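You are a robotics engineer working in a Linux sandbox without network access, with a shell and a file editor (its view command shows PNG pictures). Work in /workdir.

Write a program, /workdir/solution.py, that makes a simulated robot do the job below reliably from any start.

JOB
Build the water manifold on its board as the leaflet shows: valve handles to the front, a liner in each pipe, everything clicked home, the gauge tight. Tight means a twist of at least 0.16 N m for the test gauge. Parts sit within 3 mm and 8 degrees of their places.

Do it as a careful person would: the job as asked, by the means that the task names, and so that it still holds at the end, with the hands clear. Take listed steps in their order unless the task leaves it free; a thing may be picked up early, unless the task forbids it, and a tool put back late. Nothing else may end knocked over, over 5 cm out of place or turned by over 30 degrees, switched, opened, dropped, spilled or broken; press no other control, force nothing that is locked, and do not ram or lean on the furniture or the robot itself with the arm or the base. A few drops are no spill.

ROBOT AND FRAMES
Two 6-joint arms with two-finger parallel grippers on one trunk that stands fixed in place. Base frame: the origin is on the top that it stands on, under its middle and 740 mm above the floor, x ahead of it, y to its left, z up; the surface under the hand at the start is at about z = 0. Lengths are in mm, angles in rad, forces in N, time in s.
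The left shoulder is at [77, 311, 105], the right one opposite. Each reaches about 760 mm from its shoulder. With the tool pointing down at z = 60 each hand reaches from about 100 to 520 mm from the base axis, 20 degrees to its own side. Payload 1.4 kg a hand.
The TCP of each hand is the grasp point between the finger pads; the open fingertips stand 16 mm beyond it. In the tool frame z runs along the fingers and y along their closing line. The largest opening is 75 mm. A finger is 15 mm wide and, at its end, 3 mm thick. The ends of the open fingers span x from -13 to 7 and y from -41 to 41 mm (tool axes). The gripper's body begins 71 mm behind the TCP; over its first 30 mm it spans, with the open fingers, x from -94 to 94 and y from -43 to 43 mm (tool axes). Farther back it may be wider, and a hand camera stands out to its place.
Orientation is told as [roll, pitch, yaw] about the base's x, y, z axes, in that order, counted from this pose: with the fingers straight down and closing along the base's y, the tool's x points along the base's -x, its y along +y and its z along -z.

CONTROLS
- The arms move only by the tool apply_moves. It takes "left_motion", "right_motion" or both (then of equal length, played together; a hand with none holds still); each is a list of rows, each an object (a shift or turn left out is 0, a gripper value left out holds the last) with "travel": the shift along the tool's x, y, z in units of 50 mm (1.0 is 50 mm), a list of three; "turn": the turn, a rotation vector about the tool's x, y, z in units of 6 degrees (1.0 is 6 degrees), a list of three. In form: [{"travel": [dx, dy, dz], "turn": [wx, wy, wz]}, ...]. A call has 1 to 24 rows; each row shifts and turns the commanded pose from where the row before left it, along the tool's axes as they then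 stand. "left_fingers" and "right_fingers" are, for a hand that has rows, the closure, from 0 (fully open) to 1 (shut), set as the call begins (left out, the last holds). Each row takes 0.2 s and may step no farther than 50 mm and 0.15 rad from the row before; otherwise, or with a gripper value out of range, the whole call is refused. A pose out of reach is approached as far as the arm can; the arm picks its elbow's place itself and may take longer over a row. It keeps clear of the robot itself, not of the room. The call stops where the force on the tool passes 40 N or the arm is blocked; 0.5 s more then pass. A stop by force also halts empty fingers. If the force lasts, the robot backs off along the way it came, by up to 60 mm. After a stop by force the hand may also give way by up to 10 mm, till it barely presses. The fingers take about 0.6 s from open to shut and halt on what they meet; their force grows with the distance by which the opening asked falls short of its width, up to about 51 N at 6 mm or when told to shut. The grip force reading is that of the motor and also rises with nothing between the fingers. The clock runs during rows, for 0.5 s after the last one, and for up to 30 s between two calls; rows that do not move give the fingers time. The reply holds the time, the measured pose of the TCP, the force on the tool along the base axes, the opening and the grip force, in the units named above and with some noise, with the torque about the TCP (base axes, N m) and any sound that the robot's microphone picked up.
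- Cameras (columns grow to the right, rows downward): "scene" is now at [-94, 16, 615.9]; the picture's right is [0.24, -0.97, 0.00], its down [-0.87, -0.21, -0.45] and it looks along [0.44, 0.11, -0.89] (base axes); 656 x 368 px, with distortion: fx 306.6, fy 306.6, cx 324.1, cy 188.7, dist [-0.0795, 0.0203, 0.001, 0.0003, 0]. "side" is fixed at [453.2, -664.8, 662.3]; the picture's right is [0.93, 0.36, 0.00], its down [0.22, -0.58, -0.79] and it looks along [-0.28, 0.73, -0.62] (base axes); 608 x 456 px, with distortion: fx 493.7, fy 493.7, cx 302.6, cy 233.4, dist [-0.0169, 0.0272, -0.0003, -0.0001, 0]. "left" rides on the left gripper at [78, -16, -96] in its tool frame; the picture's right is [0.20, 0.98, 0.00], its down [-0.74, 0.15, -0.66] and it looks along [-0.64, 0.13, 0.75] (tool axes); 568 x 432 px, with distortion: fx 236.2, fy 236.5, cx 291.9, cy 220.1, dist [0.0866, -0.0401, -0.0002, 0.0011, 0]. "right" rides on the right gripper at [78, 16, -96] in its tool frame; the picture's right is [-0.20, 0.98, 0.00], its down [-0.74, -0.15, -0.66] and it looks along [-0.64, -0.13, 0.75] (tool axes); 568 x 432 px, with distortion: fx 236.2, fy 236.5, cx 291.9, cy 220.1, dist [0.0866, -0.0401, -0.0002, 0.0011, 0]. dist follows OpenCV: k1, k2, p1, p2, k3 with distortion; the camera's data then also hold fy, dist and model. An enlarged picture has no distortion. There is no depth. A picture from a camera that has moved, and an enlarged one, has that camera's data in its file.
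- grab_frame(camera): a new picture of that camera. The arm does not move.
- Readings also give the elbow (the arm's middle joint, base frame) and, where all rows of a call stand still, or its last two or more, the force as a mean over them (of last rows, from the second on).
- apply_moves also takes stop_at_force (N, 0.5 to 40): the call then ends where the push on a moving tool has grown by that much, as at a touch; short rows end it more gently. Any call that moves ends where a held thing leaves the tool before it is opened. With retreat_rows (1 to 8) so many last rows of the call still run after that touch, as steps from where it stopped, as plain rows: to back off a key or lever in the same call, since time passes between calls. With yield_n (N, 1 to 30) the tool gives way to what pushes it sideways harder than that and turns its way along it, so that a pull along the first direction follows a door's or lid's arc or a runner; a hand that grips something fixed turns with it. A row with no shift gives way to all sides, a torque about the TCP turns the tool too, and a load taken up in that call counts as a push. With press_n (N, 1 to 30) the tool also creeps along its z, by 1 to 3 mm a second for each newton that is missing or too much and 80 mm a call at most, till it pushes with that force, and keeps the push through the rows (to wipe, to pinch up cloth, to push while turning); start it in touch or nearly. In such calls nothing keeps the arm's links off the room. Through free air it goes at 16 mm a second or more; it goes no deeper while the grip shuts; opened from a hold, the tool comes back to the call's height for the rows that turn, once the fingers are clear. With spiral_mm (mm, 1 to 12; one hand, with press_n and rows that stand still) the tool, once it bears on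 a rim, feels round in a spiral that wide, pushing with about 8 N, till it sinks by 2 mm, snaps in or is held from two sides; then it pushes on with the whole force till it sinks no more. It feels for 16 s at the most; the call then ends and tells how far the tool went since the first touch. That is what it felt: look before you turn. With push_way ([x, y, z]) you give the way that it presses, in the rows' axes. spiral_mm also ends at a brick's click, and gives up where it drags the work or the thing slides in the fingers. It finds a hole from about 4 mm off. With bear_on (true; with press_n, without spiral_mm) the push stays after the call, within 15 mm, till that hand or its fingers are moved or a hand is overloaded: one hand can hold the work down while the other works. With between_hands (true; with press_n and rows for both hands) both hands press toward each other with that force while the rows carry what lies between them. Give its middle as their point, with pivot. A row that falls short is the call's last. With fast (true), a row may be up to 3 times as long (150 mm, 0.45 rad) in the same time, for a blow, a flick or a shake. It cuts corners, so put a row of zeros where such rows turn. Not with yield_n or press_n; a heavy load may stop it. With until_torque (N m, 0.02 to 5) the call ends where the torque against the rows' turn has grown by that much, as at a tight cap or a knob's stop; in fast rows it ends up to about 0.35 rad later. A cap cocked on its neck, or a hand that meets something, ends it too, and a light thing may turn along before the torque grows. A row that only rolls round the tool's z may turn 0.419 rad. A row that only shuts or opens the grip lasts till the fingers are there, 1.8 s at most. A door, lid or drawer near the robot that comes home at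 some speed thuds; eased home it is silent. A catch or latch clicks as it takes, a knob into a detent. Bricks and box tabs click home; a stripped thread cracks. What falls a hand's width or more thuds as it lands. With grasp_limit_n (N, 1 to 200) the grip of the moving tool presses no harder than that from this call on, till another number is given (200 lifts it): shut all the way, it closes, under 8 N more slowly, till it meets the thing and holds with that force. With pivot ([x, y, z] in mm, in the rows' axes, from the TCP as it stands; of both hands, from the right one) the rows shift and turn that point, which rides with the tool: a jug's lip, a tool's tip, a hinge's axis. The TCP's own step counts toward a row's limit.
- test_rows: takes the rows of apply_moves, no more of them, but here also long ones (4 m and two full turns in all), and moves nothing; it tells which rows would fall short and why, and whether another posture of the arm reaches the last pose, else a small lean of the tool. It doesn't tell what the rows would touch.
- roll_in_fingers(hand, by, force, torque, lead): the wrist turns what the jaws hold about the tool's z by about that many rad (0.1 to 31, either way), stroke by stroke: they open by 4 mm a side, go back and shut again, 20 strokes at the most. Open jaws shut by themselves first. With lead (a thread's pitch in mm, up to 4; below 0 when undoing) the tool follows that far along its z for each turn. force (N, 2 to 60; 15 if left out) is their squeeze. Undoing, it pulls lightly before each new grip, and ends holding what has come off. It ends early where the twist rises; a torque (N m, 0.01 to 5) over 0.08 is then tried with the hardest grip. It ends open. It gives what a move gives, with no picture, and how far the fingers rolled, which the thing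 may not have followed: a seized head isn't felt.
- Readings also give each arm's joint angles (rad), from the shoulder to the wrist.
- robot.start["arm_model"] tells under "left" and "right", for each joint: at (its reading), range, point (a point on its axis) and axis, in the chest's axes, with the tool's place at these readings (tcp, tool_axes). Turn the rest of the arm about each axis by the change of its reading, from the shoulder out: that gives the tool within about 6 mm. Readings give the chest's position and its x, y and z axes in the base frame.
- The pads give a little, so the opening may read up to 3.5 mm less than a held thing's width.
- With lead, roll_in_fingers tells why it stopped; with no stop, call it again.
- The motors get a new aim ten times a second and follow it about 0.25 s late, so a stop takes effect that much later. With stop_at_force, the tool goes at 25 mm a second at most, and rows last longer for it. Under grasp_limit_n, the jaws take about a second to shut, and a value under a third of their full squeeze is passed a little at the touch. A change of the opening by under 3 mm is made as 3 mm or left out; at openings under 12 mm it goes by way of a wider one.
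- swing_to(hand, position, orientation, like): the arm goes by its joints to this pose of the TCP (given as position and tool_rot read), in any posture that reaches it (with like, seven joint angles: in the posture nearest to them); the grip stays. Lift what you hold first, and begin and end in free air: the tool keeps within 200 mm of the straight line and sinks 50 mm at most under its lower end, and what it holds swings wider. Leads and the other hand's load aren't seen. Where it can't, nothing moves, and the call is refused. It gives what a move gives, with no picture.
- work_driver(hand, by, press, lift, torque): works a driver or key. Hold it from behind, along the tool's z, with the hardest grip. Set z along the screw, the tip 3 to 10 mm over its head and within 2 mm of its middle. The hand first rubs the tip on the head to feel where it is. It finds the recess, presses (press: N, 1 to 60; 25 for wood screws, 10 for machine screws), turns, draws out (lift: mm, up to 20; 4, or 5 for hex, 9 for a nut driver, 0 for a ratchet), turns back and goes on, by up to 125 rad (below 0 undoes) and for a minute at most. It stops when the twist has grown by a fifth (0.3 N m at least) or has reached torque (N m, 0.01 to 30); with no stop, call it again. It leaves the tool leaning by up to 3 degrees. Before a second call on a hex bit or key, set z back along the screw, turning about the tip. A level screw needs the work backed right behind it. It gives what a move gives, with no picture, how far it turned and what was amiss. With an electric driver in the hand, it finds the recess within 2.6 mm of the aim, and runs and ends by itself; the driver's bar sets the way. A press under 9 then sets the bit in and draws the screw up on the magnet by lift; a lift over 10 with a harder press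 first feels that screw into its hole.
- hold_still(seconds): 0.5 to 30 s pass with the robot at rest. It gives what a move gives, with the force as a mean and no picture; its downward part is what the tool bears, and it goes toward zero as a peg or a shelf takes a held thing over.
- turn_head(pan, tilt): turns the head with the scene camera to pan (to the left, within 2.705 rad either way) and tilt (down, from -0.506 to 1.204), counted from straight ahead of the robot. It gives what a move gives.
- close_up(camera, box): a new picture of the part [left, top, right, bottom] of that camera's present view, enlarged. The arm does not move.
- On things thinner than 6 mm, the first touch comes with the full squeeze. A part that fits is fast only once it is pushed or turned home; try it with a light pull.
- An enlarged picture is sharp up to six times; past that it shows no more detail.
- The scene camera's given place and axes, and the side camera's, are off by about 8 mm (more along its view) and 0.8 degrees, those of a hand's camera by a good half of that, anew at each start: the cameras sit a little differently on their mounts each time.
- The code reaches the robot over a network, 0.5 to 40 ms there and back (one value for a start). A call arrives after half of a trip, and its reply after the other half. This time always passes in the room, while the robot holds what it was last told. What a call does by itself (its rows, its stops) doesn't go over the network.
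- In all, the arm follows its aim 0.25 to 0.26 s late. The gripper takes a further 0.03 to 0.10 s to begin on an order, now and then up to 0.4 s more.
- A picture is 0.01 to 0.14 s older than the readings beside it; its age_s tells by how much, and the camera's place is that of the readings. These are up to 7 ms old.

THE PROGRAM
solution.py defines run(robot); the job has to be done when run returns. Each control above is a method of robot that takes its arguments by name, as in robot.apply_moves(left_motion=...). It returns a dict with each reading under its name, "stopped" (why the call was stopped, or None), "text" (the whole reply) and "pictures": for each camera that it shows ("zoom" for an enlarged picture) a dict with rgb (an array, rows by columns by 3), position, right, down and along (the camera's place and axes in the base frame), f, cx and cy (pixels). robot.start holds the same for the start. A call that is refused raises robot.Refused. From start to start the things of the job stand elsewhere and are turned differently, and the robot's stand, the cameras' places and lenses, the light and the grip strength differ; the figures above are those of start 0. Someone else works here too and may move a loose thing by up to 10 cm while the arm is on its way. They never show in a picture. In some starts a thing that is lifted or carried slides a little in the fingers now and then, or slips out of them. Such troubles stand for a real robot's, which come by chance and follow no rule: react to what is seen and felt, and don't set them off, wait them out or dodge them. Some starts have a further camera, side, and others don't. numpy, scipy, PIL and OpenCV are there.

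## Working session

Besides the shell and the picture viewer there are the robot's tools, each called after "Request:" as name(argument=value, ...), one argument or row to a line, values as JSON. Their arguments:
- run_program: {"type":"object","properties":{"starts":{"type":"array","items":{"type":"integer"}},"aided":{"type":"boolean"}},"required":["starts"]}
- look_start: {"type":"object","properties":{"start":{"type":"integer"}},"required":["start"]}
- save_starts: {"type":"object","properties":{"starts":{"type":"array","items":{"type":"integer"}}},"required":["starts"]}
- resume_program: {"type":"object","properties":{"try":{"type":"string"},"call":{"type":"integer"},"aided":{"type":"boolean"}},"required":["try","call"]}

Start 0 reads:
t: 0.0
left_position: [268.0, 465.8, 101.8]
left_tool_rot: [0.0, 0.01, -0.002]
left_force: [-0.4, 0.1, 0.0]
left_wrist_torque: [0.01, -0.03, -0.01]
left_gripper_width: 75.0
left_gripper_force: 0.1
left_joint angles: [-0.579, 0.124, 0.0, 1.787, 1.239, 1.578, -0.579]
left_elbow: [104.1, 329.1, 367.0]
right_position: [397.2, -296.6, 122.3]
right_tool_rot: [0.005, 0.024, 0.002]
right_force: [-0.6, -0.2, -0.1]
right_wrist_torque: [-0.02, 0.01, 0.01]
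right_gripper_width: 75.0
right_gripper_force: 0.1
right_joint angles: [0.007, 0.452, 0.0, 1.285, 1.429, 1.566, 0.005]
right_elbow: [195.1, -299.0, 343.0]
chest position: [0.3, 0.2, 104.9]
chest axes: [[1.0, 0.0, 0.0], [0.0, 1.0, 0.0], [0.0, 0.0, 1.0]]
head pan, tilt: [0.237, 1.1]
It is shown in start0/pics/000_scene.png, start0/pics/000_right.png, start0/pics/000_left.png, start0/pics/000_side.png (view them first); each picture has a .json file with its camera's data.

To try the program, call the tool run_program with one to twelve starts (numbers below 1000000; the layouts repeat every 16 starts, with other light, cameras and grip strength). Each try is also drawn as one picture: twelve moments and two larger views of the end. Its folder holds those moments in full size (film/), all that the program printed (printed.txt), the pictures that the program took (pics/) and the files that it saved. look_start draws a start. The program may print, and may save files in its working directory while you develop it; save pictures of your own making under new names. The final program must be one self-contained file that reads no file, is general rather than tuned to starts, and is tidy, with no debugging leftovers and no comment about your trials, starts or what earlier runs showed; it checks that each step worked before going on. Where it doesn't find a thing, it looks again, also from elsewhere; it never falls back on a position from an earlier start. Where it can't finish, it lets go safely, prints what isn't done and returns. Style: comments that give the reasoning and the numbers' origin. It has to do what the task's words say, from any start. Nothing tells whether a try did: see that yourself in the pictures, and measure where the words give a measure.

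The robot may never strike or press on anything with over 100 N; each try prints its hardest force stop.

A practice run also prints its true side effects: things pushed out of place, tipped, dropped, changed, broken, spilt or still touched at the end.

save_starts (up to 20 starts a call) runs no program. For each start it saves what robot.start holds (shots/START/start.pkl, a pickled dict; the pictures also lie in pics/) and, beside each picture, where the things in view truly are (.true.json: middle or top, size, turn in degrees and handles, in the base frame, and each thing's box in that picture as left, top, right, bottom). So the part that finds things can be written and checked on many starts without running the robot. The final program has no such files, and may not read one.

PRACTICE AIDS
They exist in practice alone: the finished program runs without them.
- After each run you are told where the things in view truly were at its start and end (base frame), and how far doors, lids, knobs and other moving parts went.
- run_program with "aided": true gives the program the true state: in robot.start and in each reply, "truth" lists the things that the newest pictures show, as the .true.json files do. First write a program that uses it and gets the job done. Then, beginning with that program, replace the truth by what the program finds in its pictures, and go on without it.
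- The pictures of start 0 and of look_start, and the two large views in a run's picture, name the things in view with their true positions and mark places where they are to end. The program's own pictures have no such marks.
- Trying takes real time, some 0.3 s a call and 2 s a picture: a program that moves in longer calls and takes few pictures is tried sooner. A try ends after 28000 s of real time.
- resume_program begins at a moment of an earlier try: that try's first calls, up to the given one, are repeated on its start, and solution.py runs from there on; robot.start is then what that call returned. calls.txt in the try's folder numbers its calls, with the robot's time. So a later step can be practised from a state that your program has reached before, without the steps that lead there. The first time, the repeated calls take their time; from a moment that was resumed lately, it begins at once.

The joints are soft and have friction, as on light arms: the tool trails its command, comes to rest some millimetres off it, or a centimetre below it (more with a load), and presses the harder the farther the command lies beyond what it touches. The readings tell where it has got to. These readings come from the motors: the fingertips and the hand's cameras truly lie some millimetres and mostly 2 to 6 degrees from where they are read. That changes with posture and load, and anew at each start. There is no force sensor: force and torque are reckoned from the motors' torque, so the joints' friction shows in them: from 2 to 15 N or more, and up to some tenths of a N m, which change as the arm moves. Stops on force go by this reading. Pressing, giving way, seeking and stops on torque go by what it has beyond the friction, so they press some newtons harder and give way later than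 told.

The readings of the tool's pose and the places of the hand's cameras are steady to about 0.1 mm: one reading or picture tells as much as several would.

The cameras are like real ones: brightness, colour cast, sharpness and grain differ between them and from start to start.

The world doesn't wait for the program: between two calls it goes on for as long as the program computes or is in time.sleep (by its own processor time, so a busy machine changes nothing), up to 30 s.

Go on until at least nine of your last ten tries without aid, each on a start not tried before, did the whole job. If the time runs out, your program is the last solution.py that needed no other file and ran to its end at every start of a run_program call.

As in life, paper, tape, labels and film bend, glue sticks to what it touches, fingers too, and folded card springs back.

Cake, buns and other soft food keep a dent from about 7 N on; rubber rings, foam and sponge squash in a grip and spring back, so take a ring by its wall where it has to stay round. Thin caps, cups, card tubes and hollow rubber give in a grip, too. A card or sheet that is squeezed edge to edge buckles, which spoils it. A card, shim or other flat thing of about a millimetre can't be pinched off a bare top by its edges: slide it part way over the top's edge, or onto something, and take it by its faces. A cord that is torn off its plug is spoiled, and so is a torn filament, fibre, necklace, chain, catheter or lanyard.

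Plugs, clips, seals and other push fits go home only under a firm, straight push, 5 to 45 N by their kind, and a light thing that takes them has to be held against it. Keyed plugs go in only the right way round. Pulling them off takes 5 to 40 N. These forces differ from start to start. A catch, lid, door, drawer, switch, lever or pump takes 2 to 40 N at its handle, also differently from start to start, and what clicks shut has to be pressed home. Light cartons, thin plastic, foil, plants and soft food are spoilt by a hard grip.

```bash
cd /workdir; ls -laR . | head -50; nproc; free -g; python3 -c "import cv2, scipy, numpy; print(cv2.__version__, scipy.__version__, numpy.__version__)"
```

```text
.:
total 16
drwxr-xr-x  4 agent agent 4096 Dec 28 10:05 .
drwxr-xr-x 22 root  root  4096 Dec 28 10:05 ..
drwxr-xr-x  2 agent agent 4096 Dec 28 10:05 pics
drwxr-xr-x  3 agent agent 4096 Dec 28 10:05 start0

./pics:
total 8
drwxr-xr-x 2 agent agent 4096 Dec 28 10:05 .
drwxr-xr-x 4 agent agent 4096 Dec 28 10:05 ..

./start0:
total 12
drwxr-xr-x 3 agent agent 4096 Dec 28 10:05 .
drwxr-xr-x 4 agent agent 4096 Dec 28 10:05 ..
drwxr-xr-x 2 agent agent 4096 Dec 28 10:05 pics

./start0/pics:
total 1348
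drwxr-xr-x 2 agent agent   4096 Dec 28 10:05 .
drwxr-xr-x 3 agent agent   4096 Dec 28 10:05 ..
-rw-r--r-- 1 agent agent    274 Jan  1  1970 000_left.json
-rw-r--r-- 1 agent agent 295003 Jan  1  1970 000_left.png
-rw-r--r-- 1 agent agent    274 Jan  1  1970 000_right.json
-rw-r--r-- 1 agent agent 254400 Jan  1  1970 000_right.png
-rw-r--r-- 1 agent agent    270 Jan  1  1970 000_scene.json
-rw-r--r-- 1 agent agent 391117 Jan  1  1970 000_scene.png
-rw-r--r-- 1 agent agent    274 Jan  1  1970 000_side.json
-rw-r--r-- 1 agent agent 403267 Jan  1  1970 000_side.png
2
               total        used        free      shared  buff/cache   available
Mem:               3           0           3           0           0           3
Swap:              0           0           0
4.12.0 1.16.1 2.3.5
```

View /workdir/start0/pics/000_scene.png

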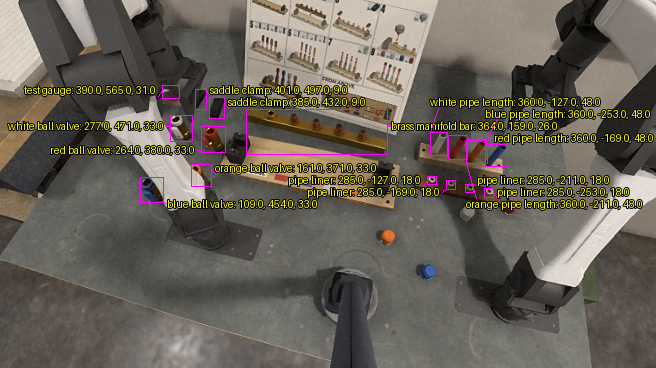

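View /workdir/start0/pics/000_right.png

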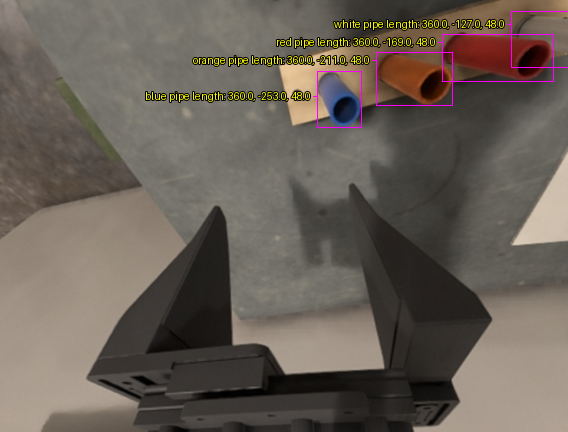

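View /workdir/start0/pics/000_left.png

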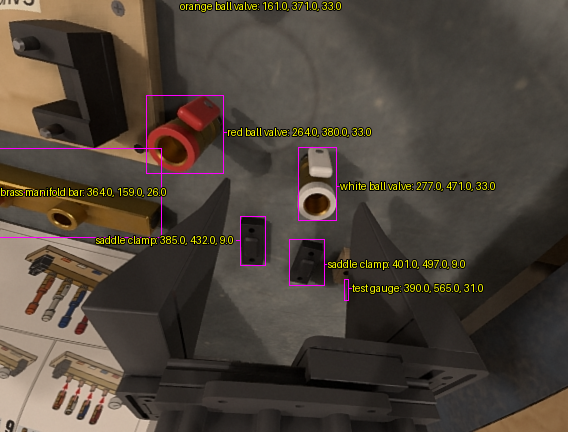

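View /workdir/start0/pics/000_side.png

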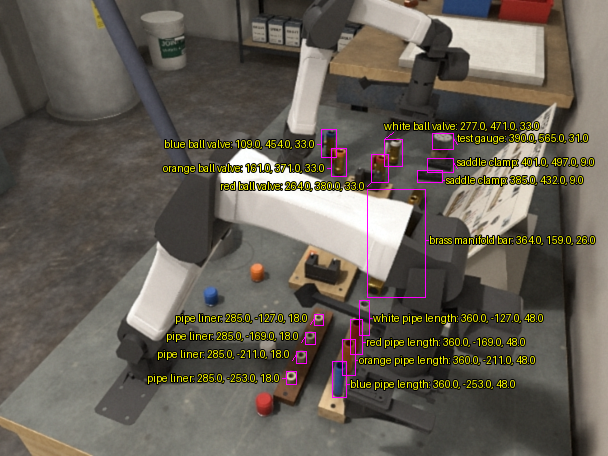

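Request:
save_starts(
  starts=[0,1,2,3,4,5,6,7,8,9,10,11,12,13,14,15],
)

```text
shots/0: start.pkl, pics/000_scene.true.json, pics/000_right.true.json, pics/000_left.true.json, pics/000_side.true.json
shots/1: start.pkl, pics/000_scene.true.json, pics/000_right.true.json, pics/000_left.true.json, pics/000_side.true.json
shots/2: start.pkl, pics/000_scene.true.json, pics/000_right.true.json, pics/000_left.true.json, pics/000_side.true.json
shots/3: start.pkl, pics/000_scene.true.json, pics/000_right.true.json, pics/000_left.true.json, pics/000_side.true.json
shots/4: start.pkl, pics/000_scene.true.json, pics/000_right.true.json, pics/000_left.true.json, pics/000_side.true.json
shots/5: start.pkl, pics/000_scene.true.json, pics/000_right.true.json, pics/000_left.true.json, pics/000_side.true.json
shots/6: start.pkl, pics/000_scene.true.json, pics/000_right.true.json, pics/000_left.true.json, pics/000_side.true.json
shots/7: start.pkl, pics/000_scene.true.json, pics/000_right.true.json, pics/000_left.true.json, pics/000_side.true.json
shots/8: start.pkl, pics/000_scene.true.json, pics/000_right.true.json, pics/000_left.true.json, pics/000_side.true.json
shots/9: start.pkl, pics/000_scene.true.json, pics/000_right.true.json, pics/000_left.true.json, pics/000_side.true.json
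shots/10: start.pkl, pics/000_scene.true.json, pics/000_right.true.json, pics/000_left.true.json, pics/000_side.true.json
shots/11: start.pkl, pics/000_scene.true.json, pics/000_right.true.json, pics/000_left.true.json, pics/000_side.true.json
shots/12: start.pkl, pics/000_scene.true.json, pics/000_right.true.json, pics/000_left.true.json, pics/000_side.true.json
shots/13: start.pkl, pics/000_scene.true.json, pics/000_right.true.json, pics/000_left.true.json, pics/000_side.true.json
shots/14: start.pkl, pics/000_scene.true.json, pics/000_right.true.json, pics/000_left.true.json, pics/000_side.true.json
shots/15: start.pkl, pics/000_scene.true.json, pics/000_right.true.json, pics/000_left.true.json, pics/000_side.true.json
```

```bash
cd /workdir; cat start0/pics/*.json; ls -R shots | head -40
```

```text
{"position": [190.1, 449.2, 199.5], "right": [-0.2023, 0.9793, 0.0036], "down": [0.7461, 0.1517, 0.6483], "along": [0.6343, 0.1338, -0.7614], "f": 236.2, "cx": 291.9, "cy": 220.1, "fy": 236.5, "dist": [0.0866, -0.0401, -0.0002, 0.0011, 0], "model": "radial", "age_s": 0.056}{"position": [321.5, -280.5, 220.3], "right": [0.2007, 0.9797, 0.001], "down": [0.755, -0.1553, 0.6371], "along": [0.6243, -0.1271, -0.7709], "f": 236.2, "cx": 291.9, "cy": 220.1, "fy": 236.5, "dist": [0.0866, -0.0401, -0.0002, 0.0011, 0], "model": "radial", "age_s": 0.043}{"position": [-94.0, 16.0, 615.9], "right": [0.2351, -0.972, 0.0], "down": [-0.8659, -0.2095, -0.4542], "along": [0.4415, 0.1068, -0.8909], "f": 306.6, "cx": 324.1, "cy": 188.7, "fy": 306.6, "dist": [-0.0795, 0.0203, 0.001, 0.0003, 0], "model": "radial", "age_s": 0.052}{"position": [453.2, -664.8, 662.3], "right": [0.9336, 0.3583, 0.0], "down": [0.2217, -0.5775, -0.7857], "along": [-0.2816, 0.7335, -0.6186], "f": 493.7, "cx": 302.6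, "cy": 233.4, "fy": 493.7, "dist": [-0.0169, 0.0272, -0.0003, -0.0001, 0], "model": "radial", "age_s": 0.04}shots:
0
1
10
11
12
13
14
15
2
3
4
5
6
7
8
9

shots/0:
pics
start.pkl

shots/0/pics:
000_left.json
000_left.png
000_left.true.json
000_right.json
000_right.png
000_right.true.json
000_scene.json
000_scene.png
000_scene.true.json
000_side.json
000_side.png
000_side.true.json

shots/1:
pics
start.pkl
```

```bash
cd /workdir; cat shots/0/pics/000_scene.true.json; echo; cat shots/0/pics/000_side.true.json; echo; python3 -c "
import pickle
d=pickle.load(open('shots/0/start.pkl','rb'))
for k,v in d.items():
    if k=='pictures':
        for c,p in v.items(): print(c,{a:(b.shape if hasattr(b,'shape') else b) for a,b in p.items()})
    else: print(k,':',v)
"
```

```text
{"time_s": 0.0, "things": [{"name": "brass manifold bar", "centre": [364.0, 159.0, 26.0], "size": [350.0, 26.0, 51.0], "yaw": -93.0, "tilt": 0, "foot_top_z": [0.0, 51.0], "box": [246, 109, 387, 154]}, {"name": "pipe liner", "centre": [285.0, -127.0, 18.0], "size": [15.0, 15.0, 20.0], "yaw": -90.0, "tilt": 0, "foot_top_z": [8.0, 28.0], "box": [427, 176, 436, 184]}, {"name": "pipe liner", "centre": [285.0, -169.0, 18.0], "size": [15.0, 15.0, 20.0], "yaw": -90.0, "tilt": 0, "foot_top_z": [8.0, 28.0], "box": [446, 180, 455, 189]}, {"name": "pipe liner", "centre": [285.0, -211.0, 18.0], "size": [15.0, 15.0, 20.0], "yaw": -90.0, "tilt": 0, "foot_top_z": [8.0, 28.0], "box": [465, 184, 473, 192]}, {"name": "pipe liner", "centre": [285.0, -253.0, 18.0], "size": [15.0, 15.0, 20.0], "yaw": -90.0, "tilt": 0, "foot_top_z": [8.0, 28.0], "box": [484, 188, 493, 197]}, {"name": "saddle clamp", "centre": [401.0, 497.0, 9.0], "size": [24.0, 60.0, 18.0], "yaw": -92.0, "tilt": 0, "foot_top_z": [0.0, 18.0], "box": [195, 89, 206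, 109]}, {"name": "saddle clamp", "centre": [385.0, 432.0, 9.0], "size": [24.0, 60.0, 18.0], "yaw": -81.0, "tilt": 0, "foot_top_z": [0.0, 18.0], "box": [209, 97, 224, 118]}, {"name": "test gauge", "centre": [390.0, 565.0, 31.0], "size": [50.0, 50.0, 45.0], "yaw": -90.0, "tilt": 0, "foot_top_z": [8.0, 53.0], "box": [162, 85, 179, 98]}, {"name": "red ball valve", "centre": [264.0, 380.0, 33.0], "size": [26.0, 38.0, 66.0], "yaw": -116.0, "tilt": 0, "foot_top_z": [0.0, 66.0], "box": [201, 126, 225, 152]}, {"name": "blue ball valve", "centre": [109.0, 454.0, 33.0], "size": [26.0, 38.0, 66.0], "yaw": -70.0, "tilt": 0, "foot_top_z": [0.0, 66.0], "box": [140, 177, 163, 202]}, {"name": "white ball valve", "centre": [277.0, 471.0, 33.0], "size": [26.0, 38.0, 66.0], "yaw": -81.0, "tilt": 0, "foot_top_z": [0.0, 66.0], "box": [170, 115, 192, 141]}, {"name": "orange ball valve", "centre": [161.0, 371.0, 33.0], "size": [26.0, 38.0, 66.0], "yaw": -114.0, "tilt": 0, "foot_top_z": [0.0, 66.0], "box": [191, 164, 211, 186]}, {"name": "red pipe length", "centre": [360.0, -169.0, 48.0], "size": [16.0, 16.0, 84.0], "yaw": -90.0, "tilt": 0, "foot_top_z": [6.0, 90.0], "box": [448, 135, 467, 159]}, {"name": "blue pipe length", "centre": [360.0, -253.0, 48.0], "size": [16.0, 16.0, 84.0], "yaw": -90.0, "tilt": 0, "foot_top_z": [6.0, 90.0], "box": [485, 144, 507, 166]}, {"name": "white pipe length", "centre": [360.0, -127.0, 48.0], "size": [16.0, 16.0, 84.0], "yaw": -90.0, "tilt": 0, "foot_top_z": [6.0, 90.0], "box": [430, 132, 447, 155]}, {"name": "orange pipe length", "centre": [360.0, -211.0, 48.0], "size": [16.0, 16.0, 84.0], "yaw": -90.0, "tilt": 0, "foot_top_z": [6.0, 90.0], "box": [466, 140, 487, 163]}]}
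{"time_s": 0.0, "things": [{"name": "brass manifold bar", "centre": [364.0, 159.0, 26.0], "size": [350.0, 26.0, 51.0], "yaw": -93.0, "tilt": 0, "foot_top_z": [0.0, 51.0], "box": [367, 189, 425, 297]}, {"name": "pipe liner", "centre": [285.0, -127.0, 18.0], "size": [15.0, 15.0, 20.0], "yaw": -90.0, "tilt": 0, "foot_top_z": [8.0, 28.0], "box": [314, 314, 323, 325]}, {"name": "pipe liner", "centre": [285.0, -169.0, 18.0], "size": [15.0, 15.0, 20.0], "yaw": -90.0, "tilt": 0, "foot_top_z": [8.0, 28.0], "box": [305, 332, 315, 344]}, {"name": "pipe liner", "centre": [285.0, -211.0, 18.0], "size": [15.0, 15.0, 20.0], "yaw": -90.0, "tilt": 0, "foot_top_z": [8.0, 28.0], "box": [296, 351, 306, 363]}, {"name": "pipe liner", "centre": [285.0, -253.0, 18.0], "size": [15.0, 15.0, 20.0], "yaw": -90.0, "tilt": 0, "foot_top_z": [8.0, 28.0], "box": [286, 371, 296, 384]}, {"name": "saddle clamp", "centre": [401.0, 497.0, 9.0], "size": [24.0, 60.0, 18.0], "yaw": -92.0, "tilt": 0, "foot_top_z": [0.0, 18.0], "box": [427, 158, 453, 172]}, {"name": "saddle clamp", "centre": [385.0, 432.0, 9.0], "size": [24.0, 60.0, 18.0], "yaw": -81.0, "tilt": 0, "foot_top_z": [0.0, 18.0], "box": [417, 170, 442, 182]}, {"name": "test gauge", "centre": [390.0, 565.0, 31.0], "size": [50.0, 50.0, 45.0], "yaw": -90.0, "tilt": 0, "foot_top_z": [8.0, 53.0], "box": [432, 133, 453, 149]}, {"name": "red ball valve", "centre": [264.0, 380.0, 33.0], "size": [26.0, 38.0, 66.0], "yaw": -116.0, "tilt": 0, "foot_top_z": [0.0, 66.0], "box": [371, 154, 388, 182]}, {"name": "blue ball valve", "centre": [109.0, 454.0, 33.0], "size": [26.0, 38.0, 66.0], "yaw": -70.0, "tilt": 0, "foot_top_z": [0.0, 66.0], "box": [321, 129, 336, 157]}, {"name": "white ball valve", "centre": [277.0, 471.0, 33.0], "size": [26.0, 38.0, 66.0], "yaw": -81.0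, "tilt": 0, "foot_top_z": [0.0, 66.0], "box": [384, 139, 402, 166]}, {"name": "orange ball valve", "centre": [161.0, 371.0, 33.0], "size": [26.0, 38.0, 66.0], "yaw": -114.0, "tilt": 0, "foot_top_z": [0.0, 66.0], "box": [331, 148, 346, 176]}, {"name": "red pipe length", "centre": [360.0, -169.0, 48.0], "size": [16.0, 16.0, 84.0], "yaw": -90.0, "tilt": 0, "foot_top_z": [6.0, 90.0], "box": [350, 319, 362, 354]}, {"name": "blue pipe length", "centre": [360.0, -253.0, 48.0], "size": [16.0, 16.0, 84.0], "yaw": -90.0, "tilt": 0, "foot_top_z": [6.0, 90.0], "box": [332, 361, 346, 397]}, {"name": "white pipe length", "centre": [360.0, -127.0, 48.0], "size": [16.0, 16.0, 84.0], "yaw": -90.0, "tilt": 0, "foot_top_z": [6.0, 90.0], "box": [359, 300, 369, 335]}, {"name": "orange pipe length", "centre": [360.0, -211.0, 48.0], "size": [16.0, 16.0, 84.0], "yaw": -90.0, "tilt": 0, "foot_top_z": [6.0, 90.0], "box": [342, 339, 355, 375]}]}
stopped : None
text : t: 0.0
left_position: [268.0, 465.8, 101.8]
left_tool_rot: [0.0, 0.01, -0.002]
left_force: [-0.4, 0.1, 0.0]
left_wrist_torque: [0.01, -0.03, -0.01]
left_gripper_width: 75.0
left_gripper_force: 0.1
left_joint angles: [-0.579, 0.124, 0.0, 1.787, 1.239, 1.578, -0.579]
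left_elbow: [104.1, 329.1, 367.0]
right_position: [397.2, -296.6, 122.3]
right_tool_rot: [0.005, 0.024, 0.002]
right_force: [-0.6, -0.2, -0.1]
right_wrist_torque: [-0.02, 0.01, 0.01]
right_gripper_width: 75.0
right_gripper_force: 0.1
right_joint angles: [0.007, 0.452, 0.0, 1.285, 1.429, 1.566, 0.005]
right_elbow: [195.1, -299.0, 343.0]
chest position: [0.3, 0.2, 104.9]
chest axes: [[1.0, 0.0, 0.0], [0.0, 1.0, 0.0], [0.0, 0.0, 1.0]]
head pan, tilt: [0.237, 1.1]
t : 0.0
left_position : [268.0, 465.8, 101.8]
left_tool_rot : [0.0, 0.01, -0.002]
left_force : [-0.4, 0.1, 0.0]
left_wrist_torque : [0.01, -0.03, -0.01]
left_gripper_width : 75.0
left_gripper_force : 0.1
left_joint angles : [-0.579, 0.124, 0.0, 1.787, 1.239, 1.578, -0.579]
left_elbow : [104.1, 329.1, 367.0]
right_position : [397.2, -296.6, 122.3]
right_tool_rot : [0.005, 0.024, 0.002]
right_force : [-0.6, -0.2, -0.1]
right_wrist_torque : [-0.02, 0.01, 0.01]
right_gripper_width : 75.0
right_gripper_force : 0.1
right_joint angles : [0.007, 0.452, 0.0, 1.285, 1.429, 1.566, 0.005]
right_elbow : [195.1, -299.0, 343.0]
chest position : [0.3, 0.2, 104.9]
chest axes : [[1.0, 0.0, 0.0], [0.0, 1.0, 0.0], [0.0, 0.0, 1.0]]
head pan, tilt : [0.237, 1.1]
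scene {'position': (3,), 'right': (3,), 'down': (3,), 'along': (3,), 'f': 306.6, 'cx': 324.1, 'cy': 188.7, 'fy': 306.6, 'dist': (5,), 'model': 'radial', 'age_s': 0.052, 'rgb': (368, 656, 3)}
right {'position': (3,), 'right': (3,), 'down': (3,), 'along': (3,), 'f': 236.2, 'cx': 291.9, 'cy': 220.1, 'fy': 236.5, 'dist': (5,), 'model': 'radial', 'age_s': 0.043, 'rgb': (432, 568, 3)}
left {'position': (3,), 'right': (3,), 'down': (3,), 'along': (3,), 'f': 236.2, 'cx': 291.9, 'cy': 220.1, 'fy': 236.5, 'dist': (5,), 'model': 'radial', 'age_s': 0.056, 'rgb': (432, 568, 3)}
side {'position': (3,), 'right': (3,), 'down': (3,), 'along': (3,), 'f': 493.7, 'cx': 302.6, 'cy': 233.4, 'fy': 493.7, 'dist': (5,), 'model': 'radial', 'age_s': 0.04, 'rgb': (456, 608, 3)}
arm_model : {'left': {'at': [-0.5791, 0.12462, 0.0, 1.78687, 1.23849, 1.57708, -0.58015], 'range': [[-2.58309, 3.01942], [-1.53589, 2.05949], [0.0, 0.0], [0.03491, 3.05433], [-1.53589, 1.53589], [0.03491, 3.10669], [-2.05949, 2.05949]], 'point': [[60.0, 300.0, -40.9], [76.8, 310.9, 0.0], [76.8, 310.9, 0.0], [104.2, 328.9, 262.0], [314.2, 466.2, 236.7], [346.8, 487.5, 162.4], [313.3, 465.9, 127.4]], 'axis': [[0.0, 0.0, -1.0], [-0.5473, 0.8369, 0.0], [0.0, 0.0, 0.0], [-0.5473, 0.8369, 0.0], [-0.5473, 0.8369, 0.0], [0.8369, 0.5473, -0.0083], [0.0104, -0.0008, 0.9999]], 'slides': [False, False, False, False, False, False, False], 'tcp': [268.0, 466.1, -3.1], 'tool_axes': [[-0.9999, 0.0011, 0.0104], [0.0011, 1.0, 0.0007], [-0.0104, 0.0008, -0.9999]]}, 'right': {'at': [0.0075, 0.45221, 0.0, 1.28421, 1.42908, 1.56556, 0.00559], 'range': [[-2.58309, 3.01942], [-1.53589, 2.05949], [0.0, 0.0], [0.03491, 3.05433], [-1.53589, 1.53589], [0.03491, 3.10669], [-2.05949, 2.05949]], 'point': [[60.0, -300.0, -40.9], [80.0, -299.8, 0.0], [80.0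, -299.8, 0.0], [195.3, -299.0, 237.5], [446.9, -297.1, 256.3], [484.6, -296.8, 181.4], [444.3, -296.9, 147.0]], 'axis': [[0.0, 0.0, 1.0], [-0.0075, 1.0, 0.0], [0.0, 0.0, 0.0], [-0.0075, 1.0, 0.0], [-0.0075, 1.0, 0.0], [-0.9997, -0.0075, 0.0239], [-0.0239, 0.0051, -0.9997]], 'slides': [False, False, False, False, False, False, False], 'tcp': [397.1, -296.4, 17.1], 'tool_axes': [[-0.9997, -0.0019, 0.0239], [-0.0018, 1.0, 0.0052], [-0.0239, 0.0051, -0.9997]]}}
```

```bash
cd /workdir; mkdir -p view; python3 -c "
import cv2
im=cv2.imread('shots/0/pics/000_scene.png')
cv2.imwrite('view/a.png',cv2.resize(im,None,fx=2.5,fy=2.5,interpolation=cv2.INTER_CUBIC))
"
```

```text
(no output)
```

View /workdir/view/a.png

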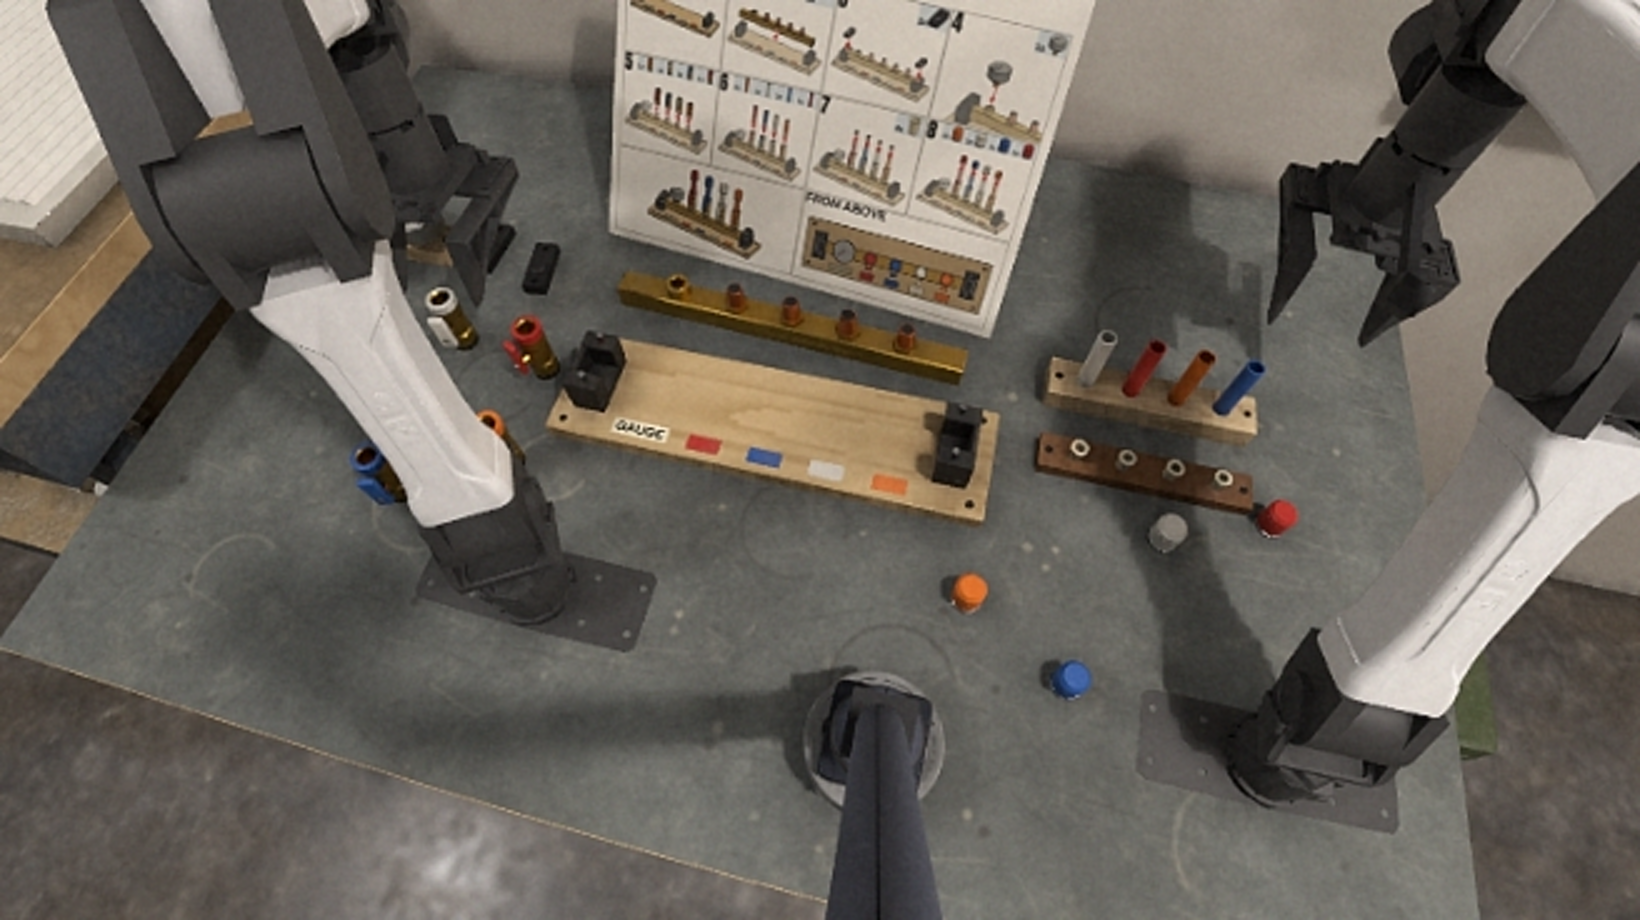

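```bash
cd /workdir; python3 -c "
import cv2, numpy as np
for k in range(2):
    ims=[cv2.resize(cv2.imread(f'shots/{i}/pics/000_scene.png'),(656,368)) for i in range(8*k,8*k+8)]
    for i,m in enumerate(ims): cv2.putText(m,str(8*k+i),(5,25),0,0.9,(0,255,255),2)
    cv2.imwrite(f'view/m{k}.png',np.vstack([np.hstack(ims[2*r:2*r+2]) for r in range(4)]))
"
cat > solution.py <<'E'
def run(robot):
    r = robot.turn_head(pan=0.25, tilt=0.75)
    print(r['text'])
    print(r['pictures'].keys())
    r = robot.grab_frame(camera='scene')
    for box in ([220,60,450,280],[230,70,340,150],[330,70,440,160],[230,140,340,220],[330,150,440,230],[230,200,340,270],[320,200,430,280]):
        r = robot.close_up(camera='scene', box=box)
        p = r['pictures']['zoom']
        print({a:(b.shape if a=='rgb' else b) for a,b in p.items()})
E
```

```text
(no output)
```

View /workdir/view/m0.png

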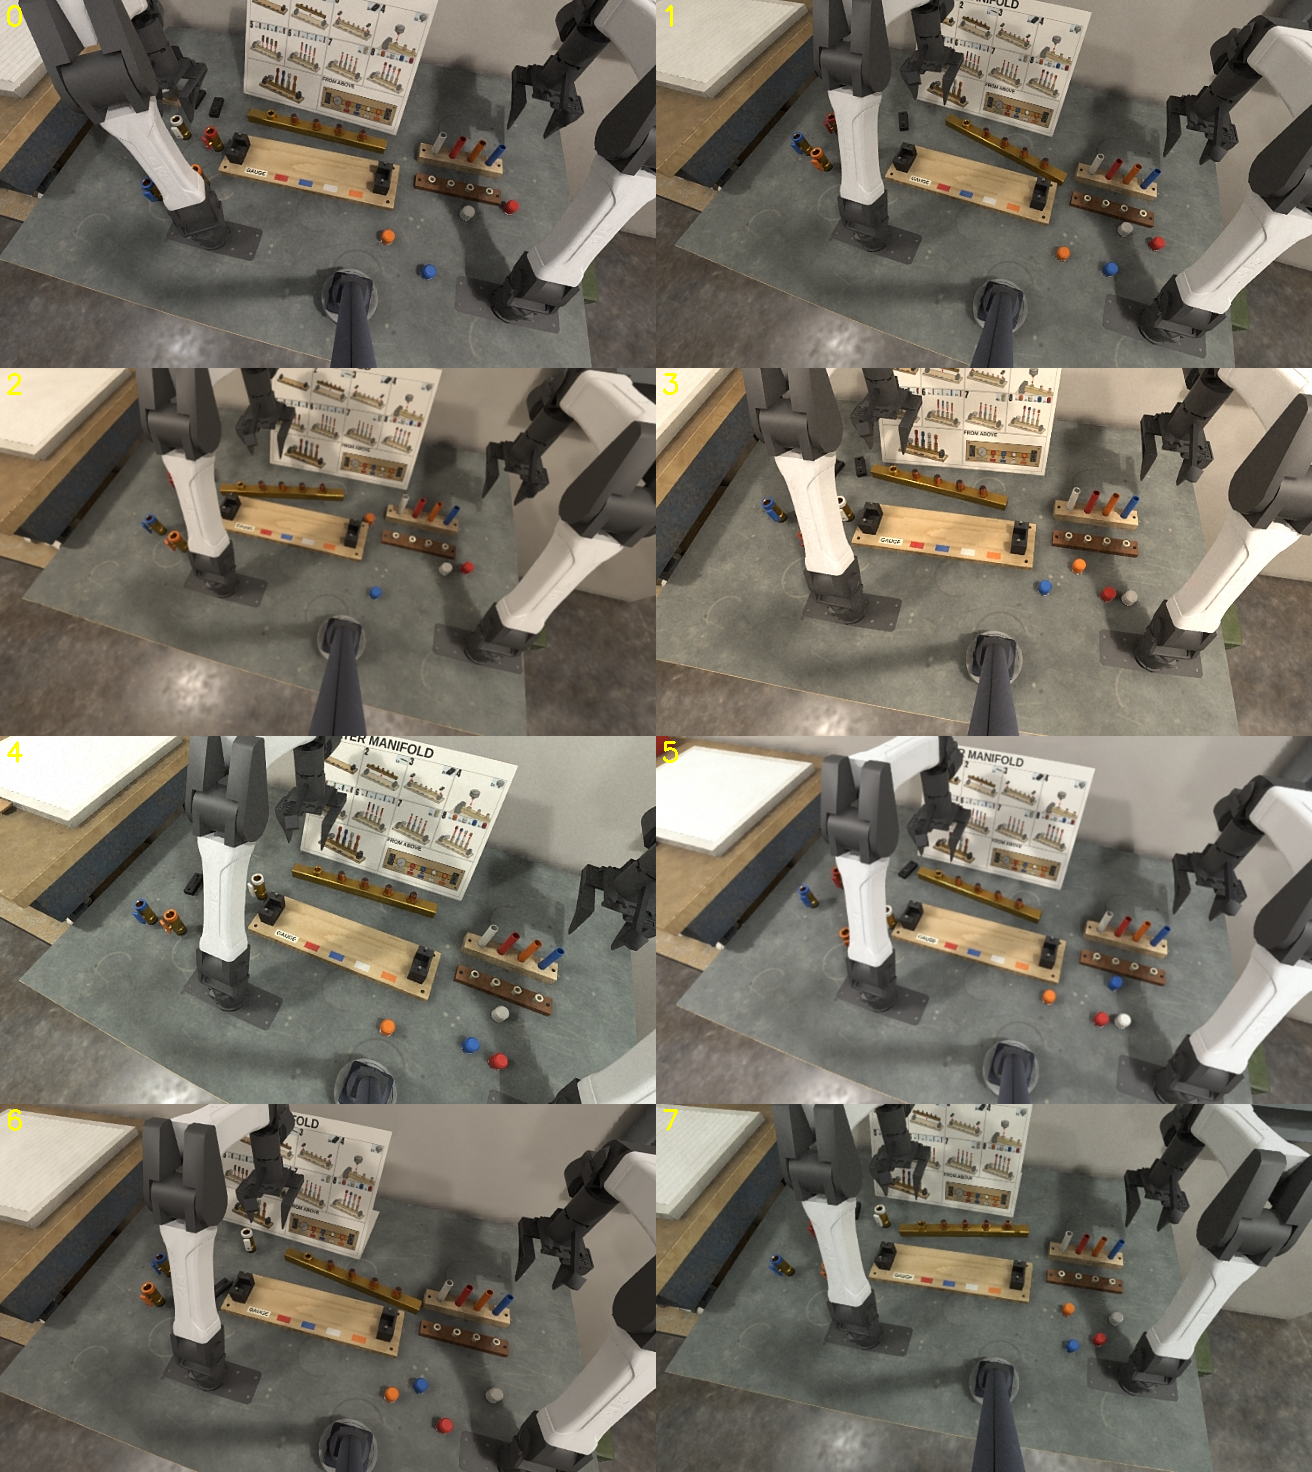

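View /workdir/view/m1.png

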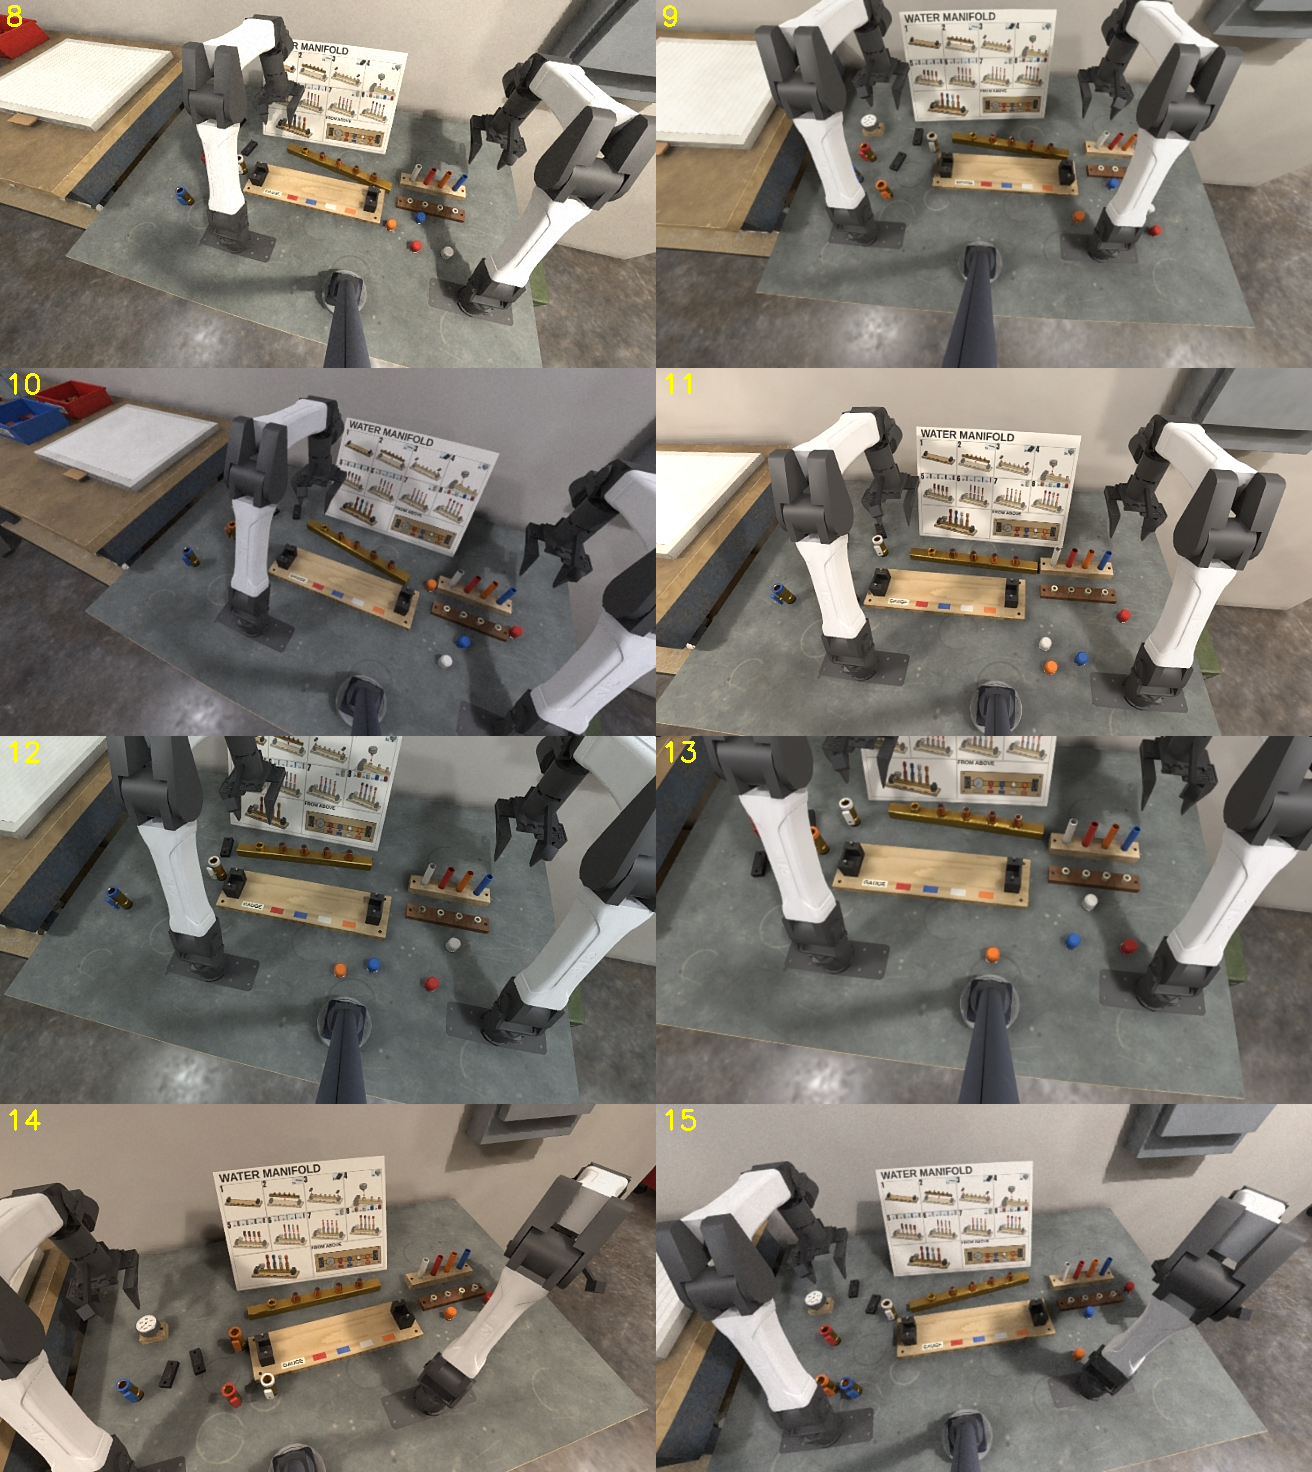

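Request:
run_program(
  starts=[0],
  aided=true,
)

```text
start 0: the program ran to its end; ended at 2 s after 9 calls; force stops 0; side effects: none; picture: runs/002_start0/film.png
truly, at the start (base frame, mm): brass manifold bar middle [364.0, 159.0, 26.0], turned -93.0 degrees; pipe liner middle [285.0, -127.0, 18.0], turned -90.0 degrees; pipe liner middle [285.0, -169.0, 18.0], turned -90.0 degrees; pipe liner middle [285.0, -211.0, 18.0], turned -90.0 degrees; pipe liner middle [285.0, -253.0, 18.0], turned -90.0 degrees; saddle clamp middle [401.0, 497.0, 9.0], turned -92.0 degrees; saddle clamp middle [385.0, 432.0, 9.0], turned -81.0 degrees; test gauge middle [390.0, 565.0, 31.0], turned -90.0 degrees; red ball valve middle [264.0, 380.0, 33.0], turned -116.0 degrees; blue ball valve middle [109.0, 454.0, 33.0], turned -70.0 degrees; white ball valve middle [277.0, 471.0, 33.0], turned -81.0 degrees; orange ball valve middle [161.0, 371.0, 33.0], turned -114.0 degrees; red pipe length middle [360.0, -169.0, 48.0], turned -90.0 degrees; blue pipe length middle [360.0, -253.0, 48.0], turned -90.0 degrees; white pipe length middle [360.0, -127.0, 48.0], turned -90.0 degrees; orange pipe length middle [360.0, -211.0, 48.0], turned -90.0 degrees
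truly, at the end (base frame, mm): brass manifold bar middle [364.0, 159.0, 26.0], turned -93.0 degrees; pipe liner middle [285.0, -127.0, 18.0], turned -90.0 degrees; pipe liner middle [285.0, -169.0, 18.0], turned -90.0 degrees; pipe liner middle [285.0, -211.0, 18.0], turned -90.0 degrees; pipe liner middle [285.0, -253.0, 18.0], turned -90.0 degrees; saddle clamp middle [401.0, 497.0, 9.0], turned -92.0 degrees; saddle clamp middle [385.0, 432.0, 9.0], turned -81.0 degrees; test gauge middle [390.0, 565.0, 31.0], turned -90.0 degrees; red ball valve middle [264.0, 380.0, 33.0], turned -116.0 degrees; blue ball valve middle [109.0, 454.0, 33.0], turned -70.0 degrees; white ball valve middle [277.0, 471.0, 33.0], turned -81.0 degrees; orange ball valve middle [161.0, 371.0, 33.0], turned -114.0 degrees; red pipe length middle [360.0, -169.0, 48.0], turned -90.0 degrees; blue pipe length middle [360.0, -253.0, 48.0], turned -90.0 degrees; white pipe length middle [360.0, -127.0, 48.0], turned -90.0 degrees; orange pipe length middle [360.0, -211.0, 48.0], turned -90.0 degrees
: [268.0, 465.7, 101.7]
left_tool_rot: [0.0, 0.01, -0.002]
left_force: [0.2, 0.4, -0.1]
left_wrist_torque: [0.06, -0.01, 0.01]
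left_gripper_width: 75.0
left_gripper_force: 0.1
left_joint angles: [-0.578, 0.124, 0.0, 1.787, 1.239, 1.578, -0.579]
left_elbow: [104.1, 329.1, 367.0]
right_position: [397.3, -296.3, 122.3]
right_tool_rot: [0.005, 0.024, 0.002]
right_force: [-0.6, -0.1, -0.3]
right_wrist_torque: [-0.02, -0.04, 0.0]
right_gripper_width: 75.0
right_gripper_force: 0.0
right_joint angles: [0.009, 0.452, 0.0, 1.285, 1.429, 1.566, 0.005]
right_elbow: [195.1, -299.0, 343.0]
chest position: [0.3, 0.2, 104.9]
chest axes: [[1.0, 0.0, 0.0], [0.0, 1.0, 0.0], [0.0, 0.0, 1.0]]
head pan, tilt: [0.248, 0.752]
dict_keys([])
{'position': array([-72.3,  22.2, 643.6]), 'right': array([ 0.2459, -0.9693,  0.    ]), 'down': array([-0.6623, -0.168 , -0.7302]), 'along': array([ 0.7078,  0.1796, -0.6832]), 'f': 507.5, 'cx': 309.1, 'cy': 219.1, 'age_s': 0.037, 'rgb': (373, 656, 3)}
{'position': array([-72.3,  22.2, 643.6]), 'right': array([ 0.2459, -0.9693,  0.    ]), 'down': array([-0.6622, -0.168 , -0.7302]), 'along': array([ 0.7078,  0.1796, -0.6832]), 'f': 1388.4, 'cx': 508.9, 'cy': 548.6, 'age_s': 0.053, 'rgb': (373, 656, 3)}
{'position': array([-72.3,  22.2, 643.6]), 'right': array([ 0.2459, -0.9693,  0.    ]), 'down': array([-0.6622, -0.168 , -0.7302]), 'along': array([ 0.7078,  0.1796, -0.6832]), 'f': 1231.4, 'cx': 78.0, 'cy': 488.4, 'age_s': 0.046, 'rgb': (373, 656, 3)}
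{'position': array([-72.3,  22.2, 643.6]), 'right': array([ 0.2459, -0.9693,  0.    ]), 'down': array([-0.6622, -0.168 , -0.7302]), 'along': array([ 0.7078,  0.1796, -0.6832]), 'f': 1417.5, 'cx': 511.0, 'cy': 227.3, 'age_s': 0.029, 'rgb': (373, 656, 3)}
{'position': array([-72.3,  22.2, 643.6]), 'right': array([ 0.2459, -0.9693,  0.    ]), 'down': array([-0.6622, -0.168 , -0.7302]), 'along': array([ 0.7078,  0.1796, -0.6832]), 'f': 1412.7, 'cx': 44.0, 'cy': 180.7, 'age_s': 0.046, 'rgb': (373, 656, 3)}
{'position': array([-72.3,  22.2, 643.6]), 'right': array([ 0.2459, -0.9693,  0.    ]), 'down': array([-0.6622, -0.168 , -0.7302]), 'along': array([ 0.7078,  0.1796, -0.6832]), 'f': 1611.1, 'cx': 536.1, 'cy': -59.4, 'age_s': 0.029, 'rgb': (373, 656, 3)}
{'position': array([-72.3,  22.2, 643.6]), 'right': array([ 0.2459, -0.9693,  0.    ]), 'down': array([-0.6622, -0.168 , -0.7302]), 'along': array([ 0.7078,  0.1796, -0.6832]), 'f': 1405.0, 'cx': 90.8, 'cy': -51.9, 'age_s': 0.046, 'rgb': (373, 656, 3)}
```

```bash
cd /workdir; ls runs/002_start0 runs/002_start0/pics; cat runs/002_start0/calls.txt; python3 -c "
import cv2, numpy as np,glob
f=sorted(glob.glob('runs/002_start0/pics/*zoom*.png'))
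ims=[cv2.imread(x) for x in f]
cv2.imwrite('view/a.png',np.vstack([np.hstack(ims[1+2*r:3+2*r]) for r in range(3)]))
cv2.imwrite('view/b.png',cv2.resize(ims[0],None,fx=2,fy=2,interpolation=cv2.INTER_CUBIC))
"
```

```text
runs/002_start0:
calls.txt
film
film.png
pics
printed.txt
solution.py

runs/002_start0/pics:
000_left.json
000_left.png
000_right.json
000_right.png
000_scene.json
000_scene.png
000_side.json
000_side.png
002_scene.json
002_scene.png
003_zoom.json
003_zoom.png
004_zoom.json
004_zoom.png
005_zoom.json
005_zoom.png
006_zoom.json
006_zoom.png
007_zoom.json
007_zoom.png
008_zoom.json
008_zoom.png
009_zoom.json
009_zoom.png
1 1.3 s turn_head
2 1.3 s grab_frame
3 1.4 s close_up
4 1.4 s close_up
5 1.5 s close_up
6 1.6 s close_up
7 1.6 s close_up
8 1.6 s close_up
9 1.7 s close_up
```

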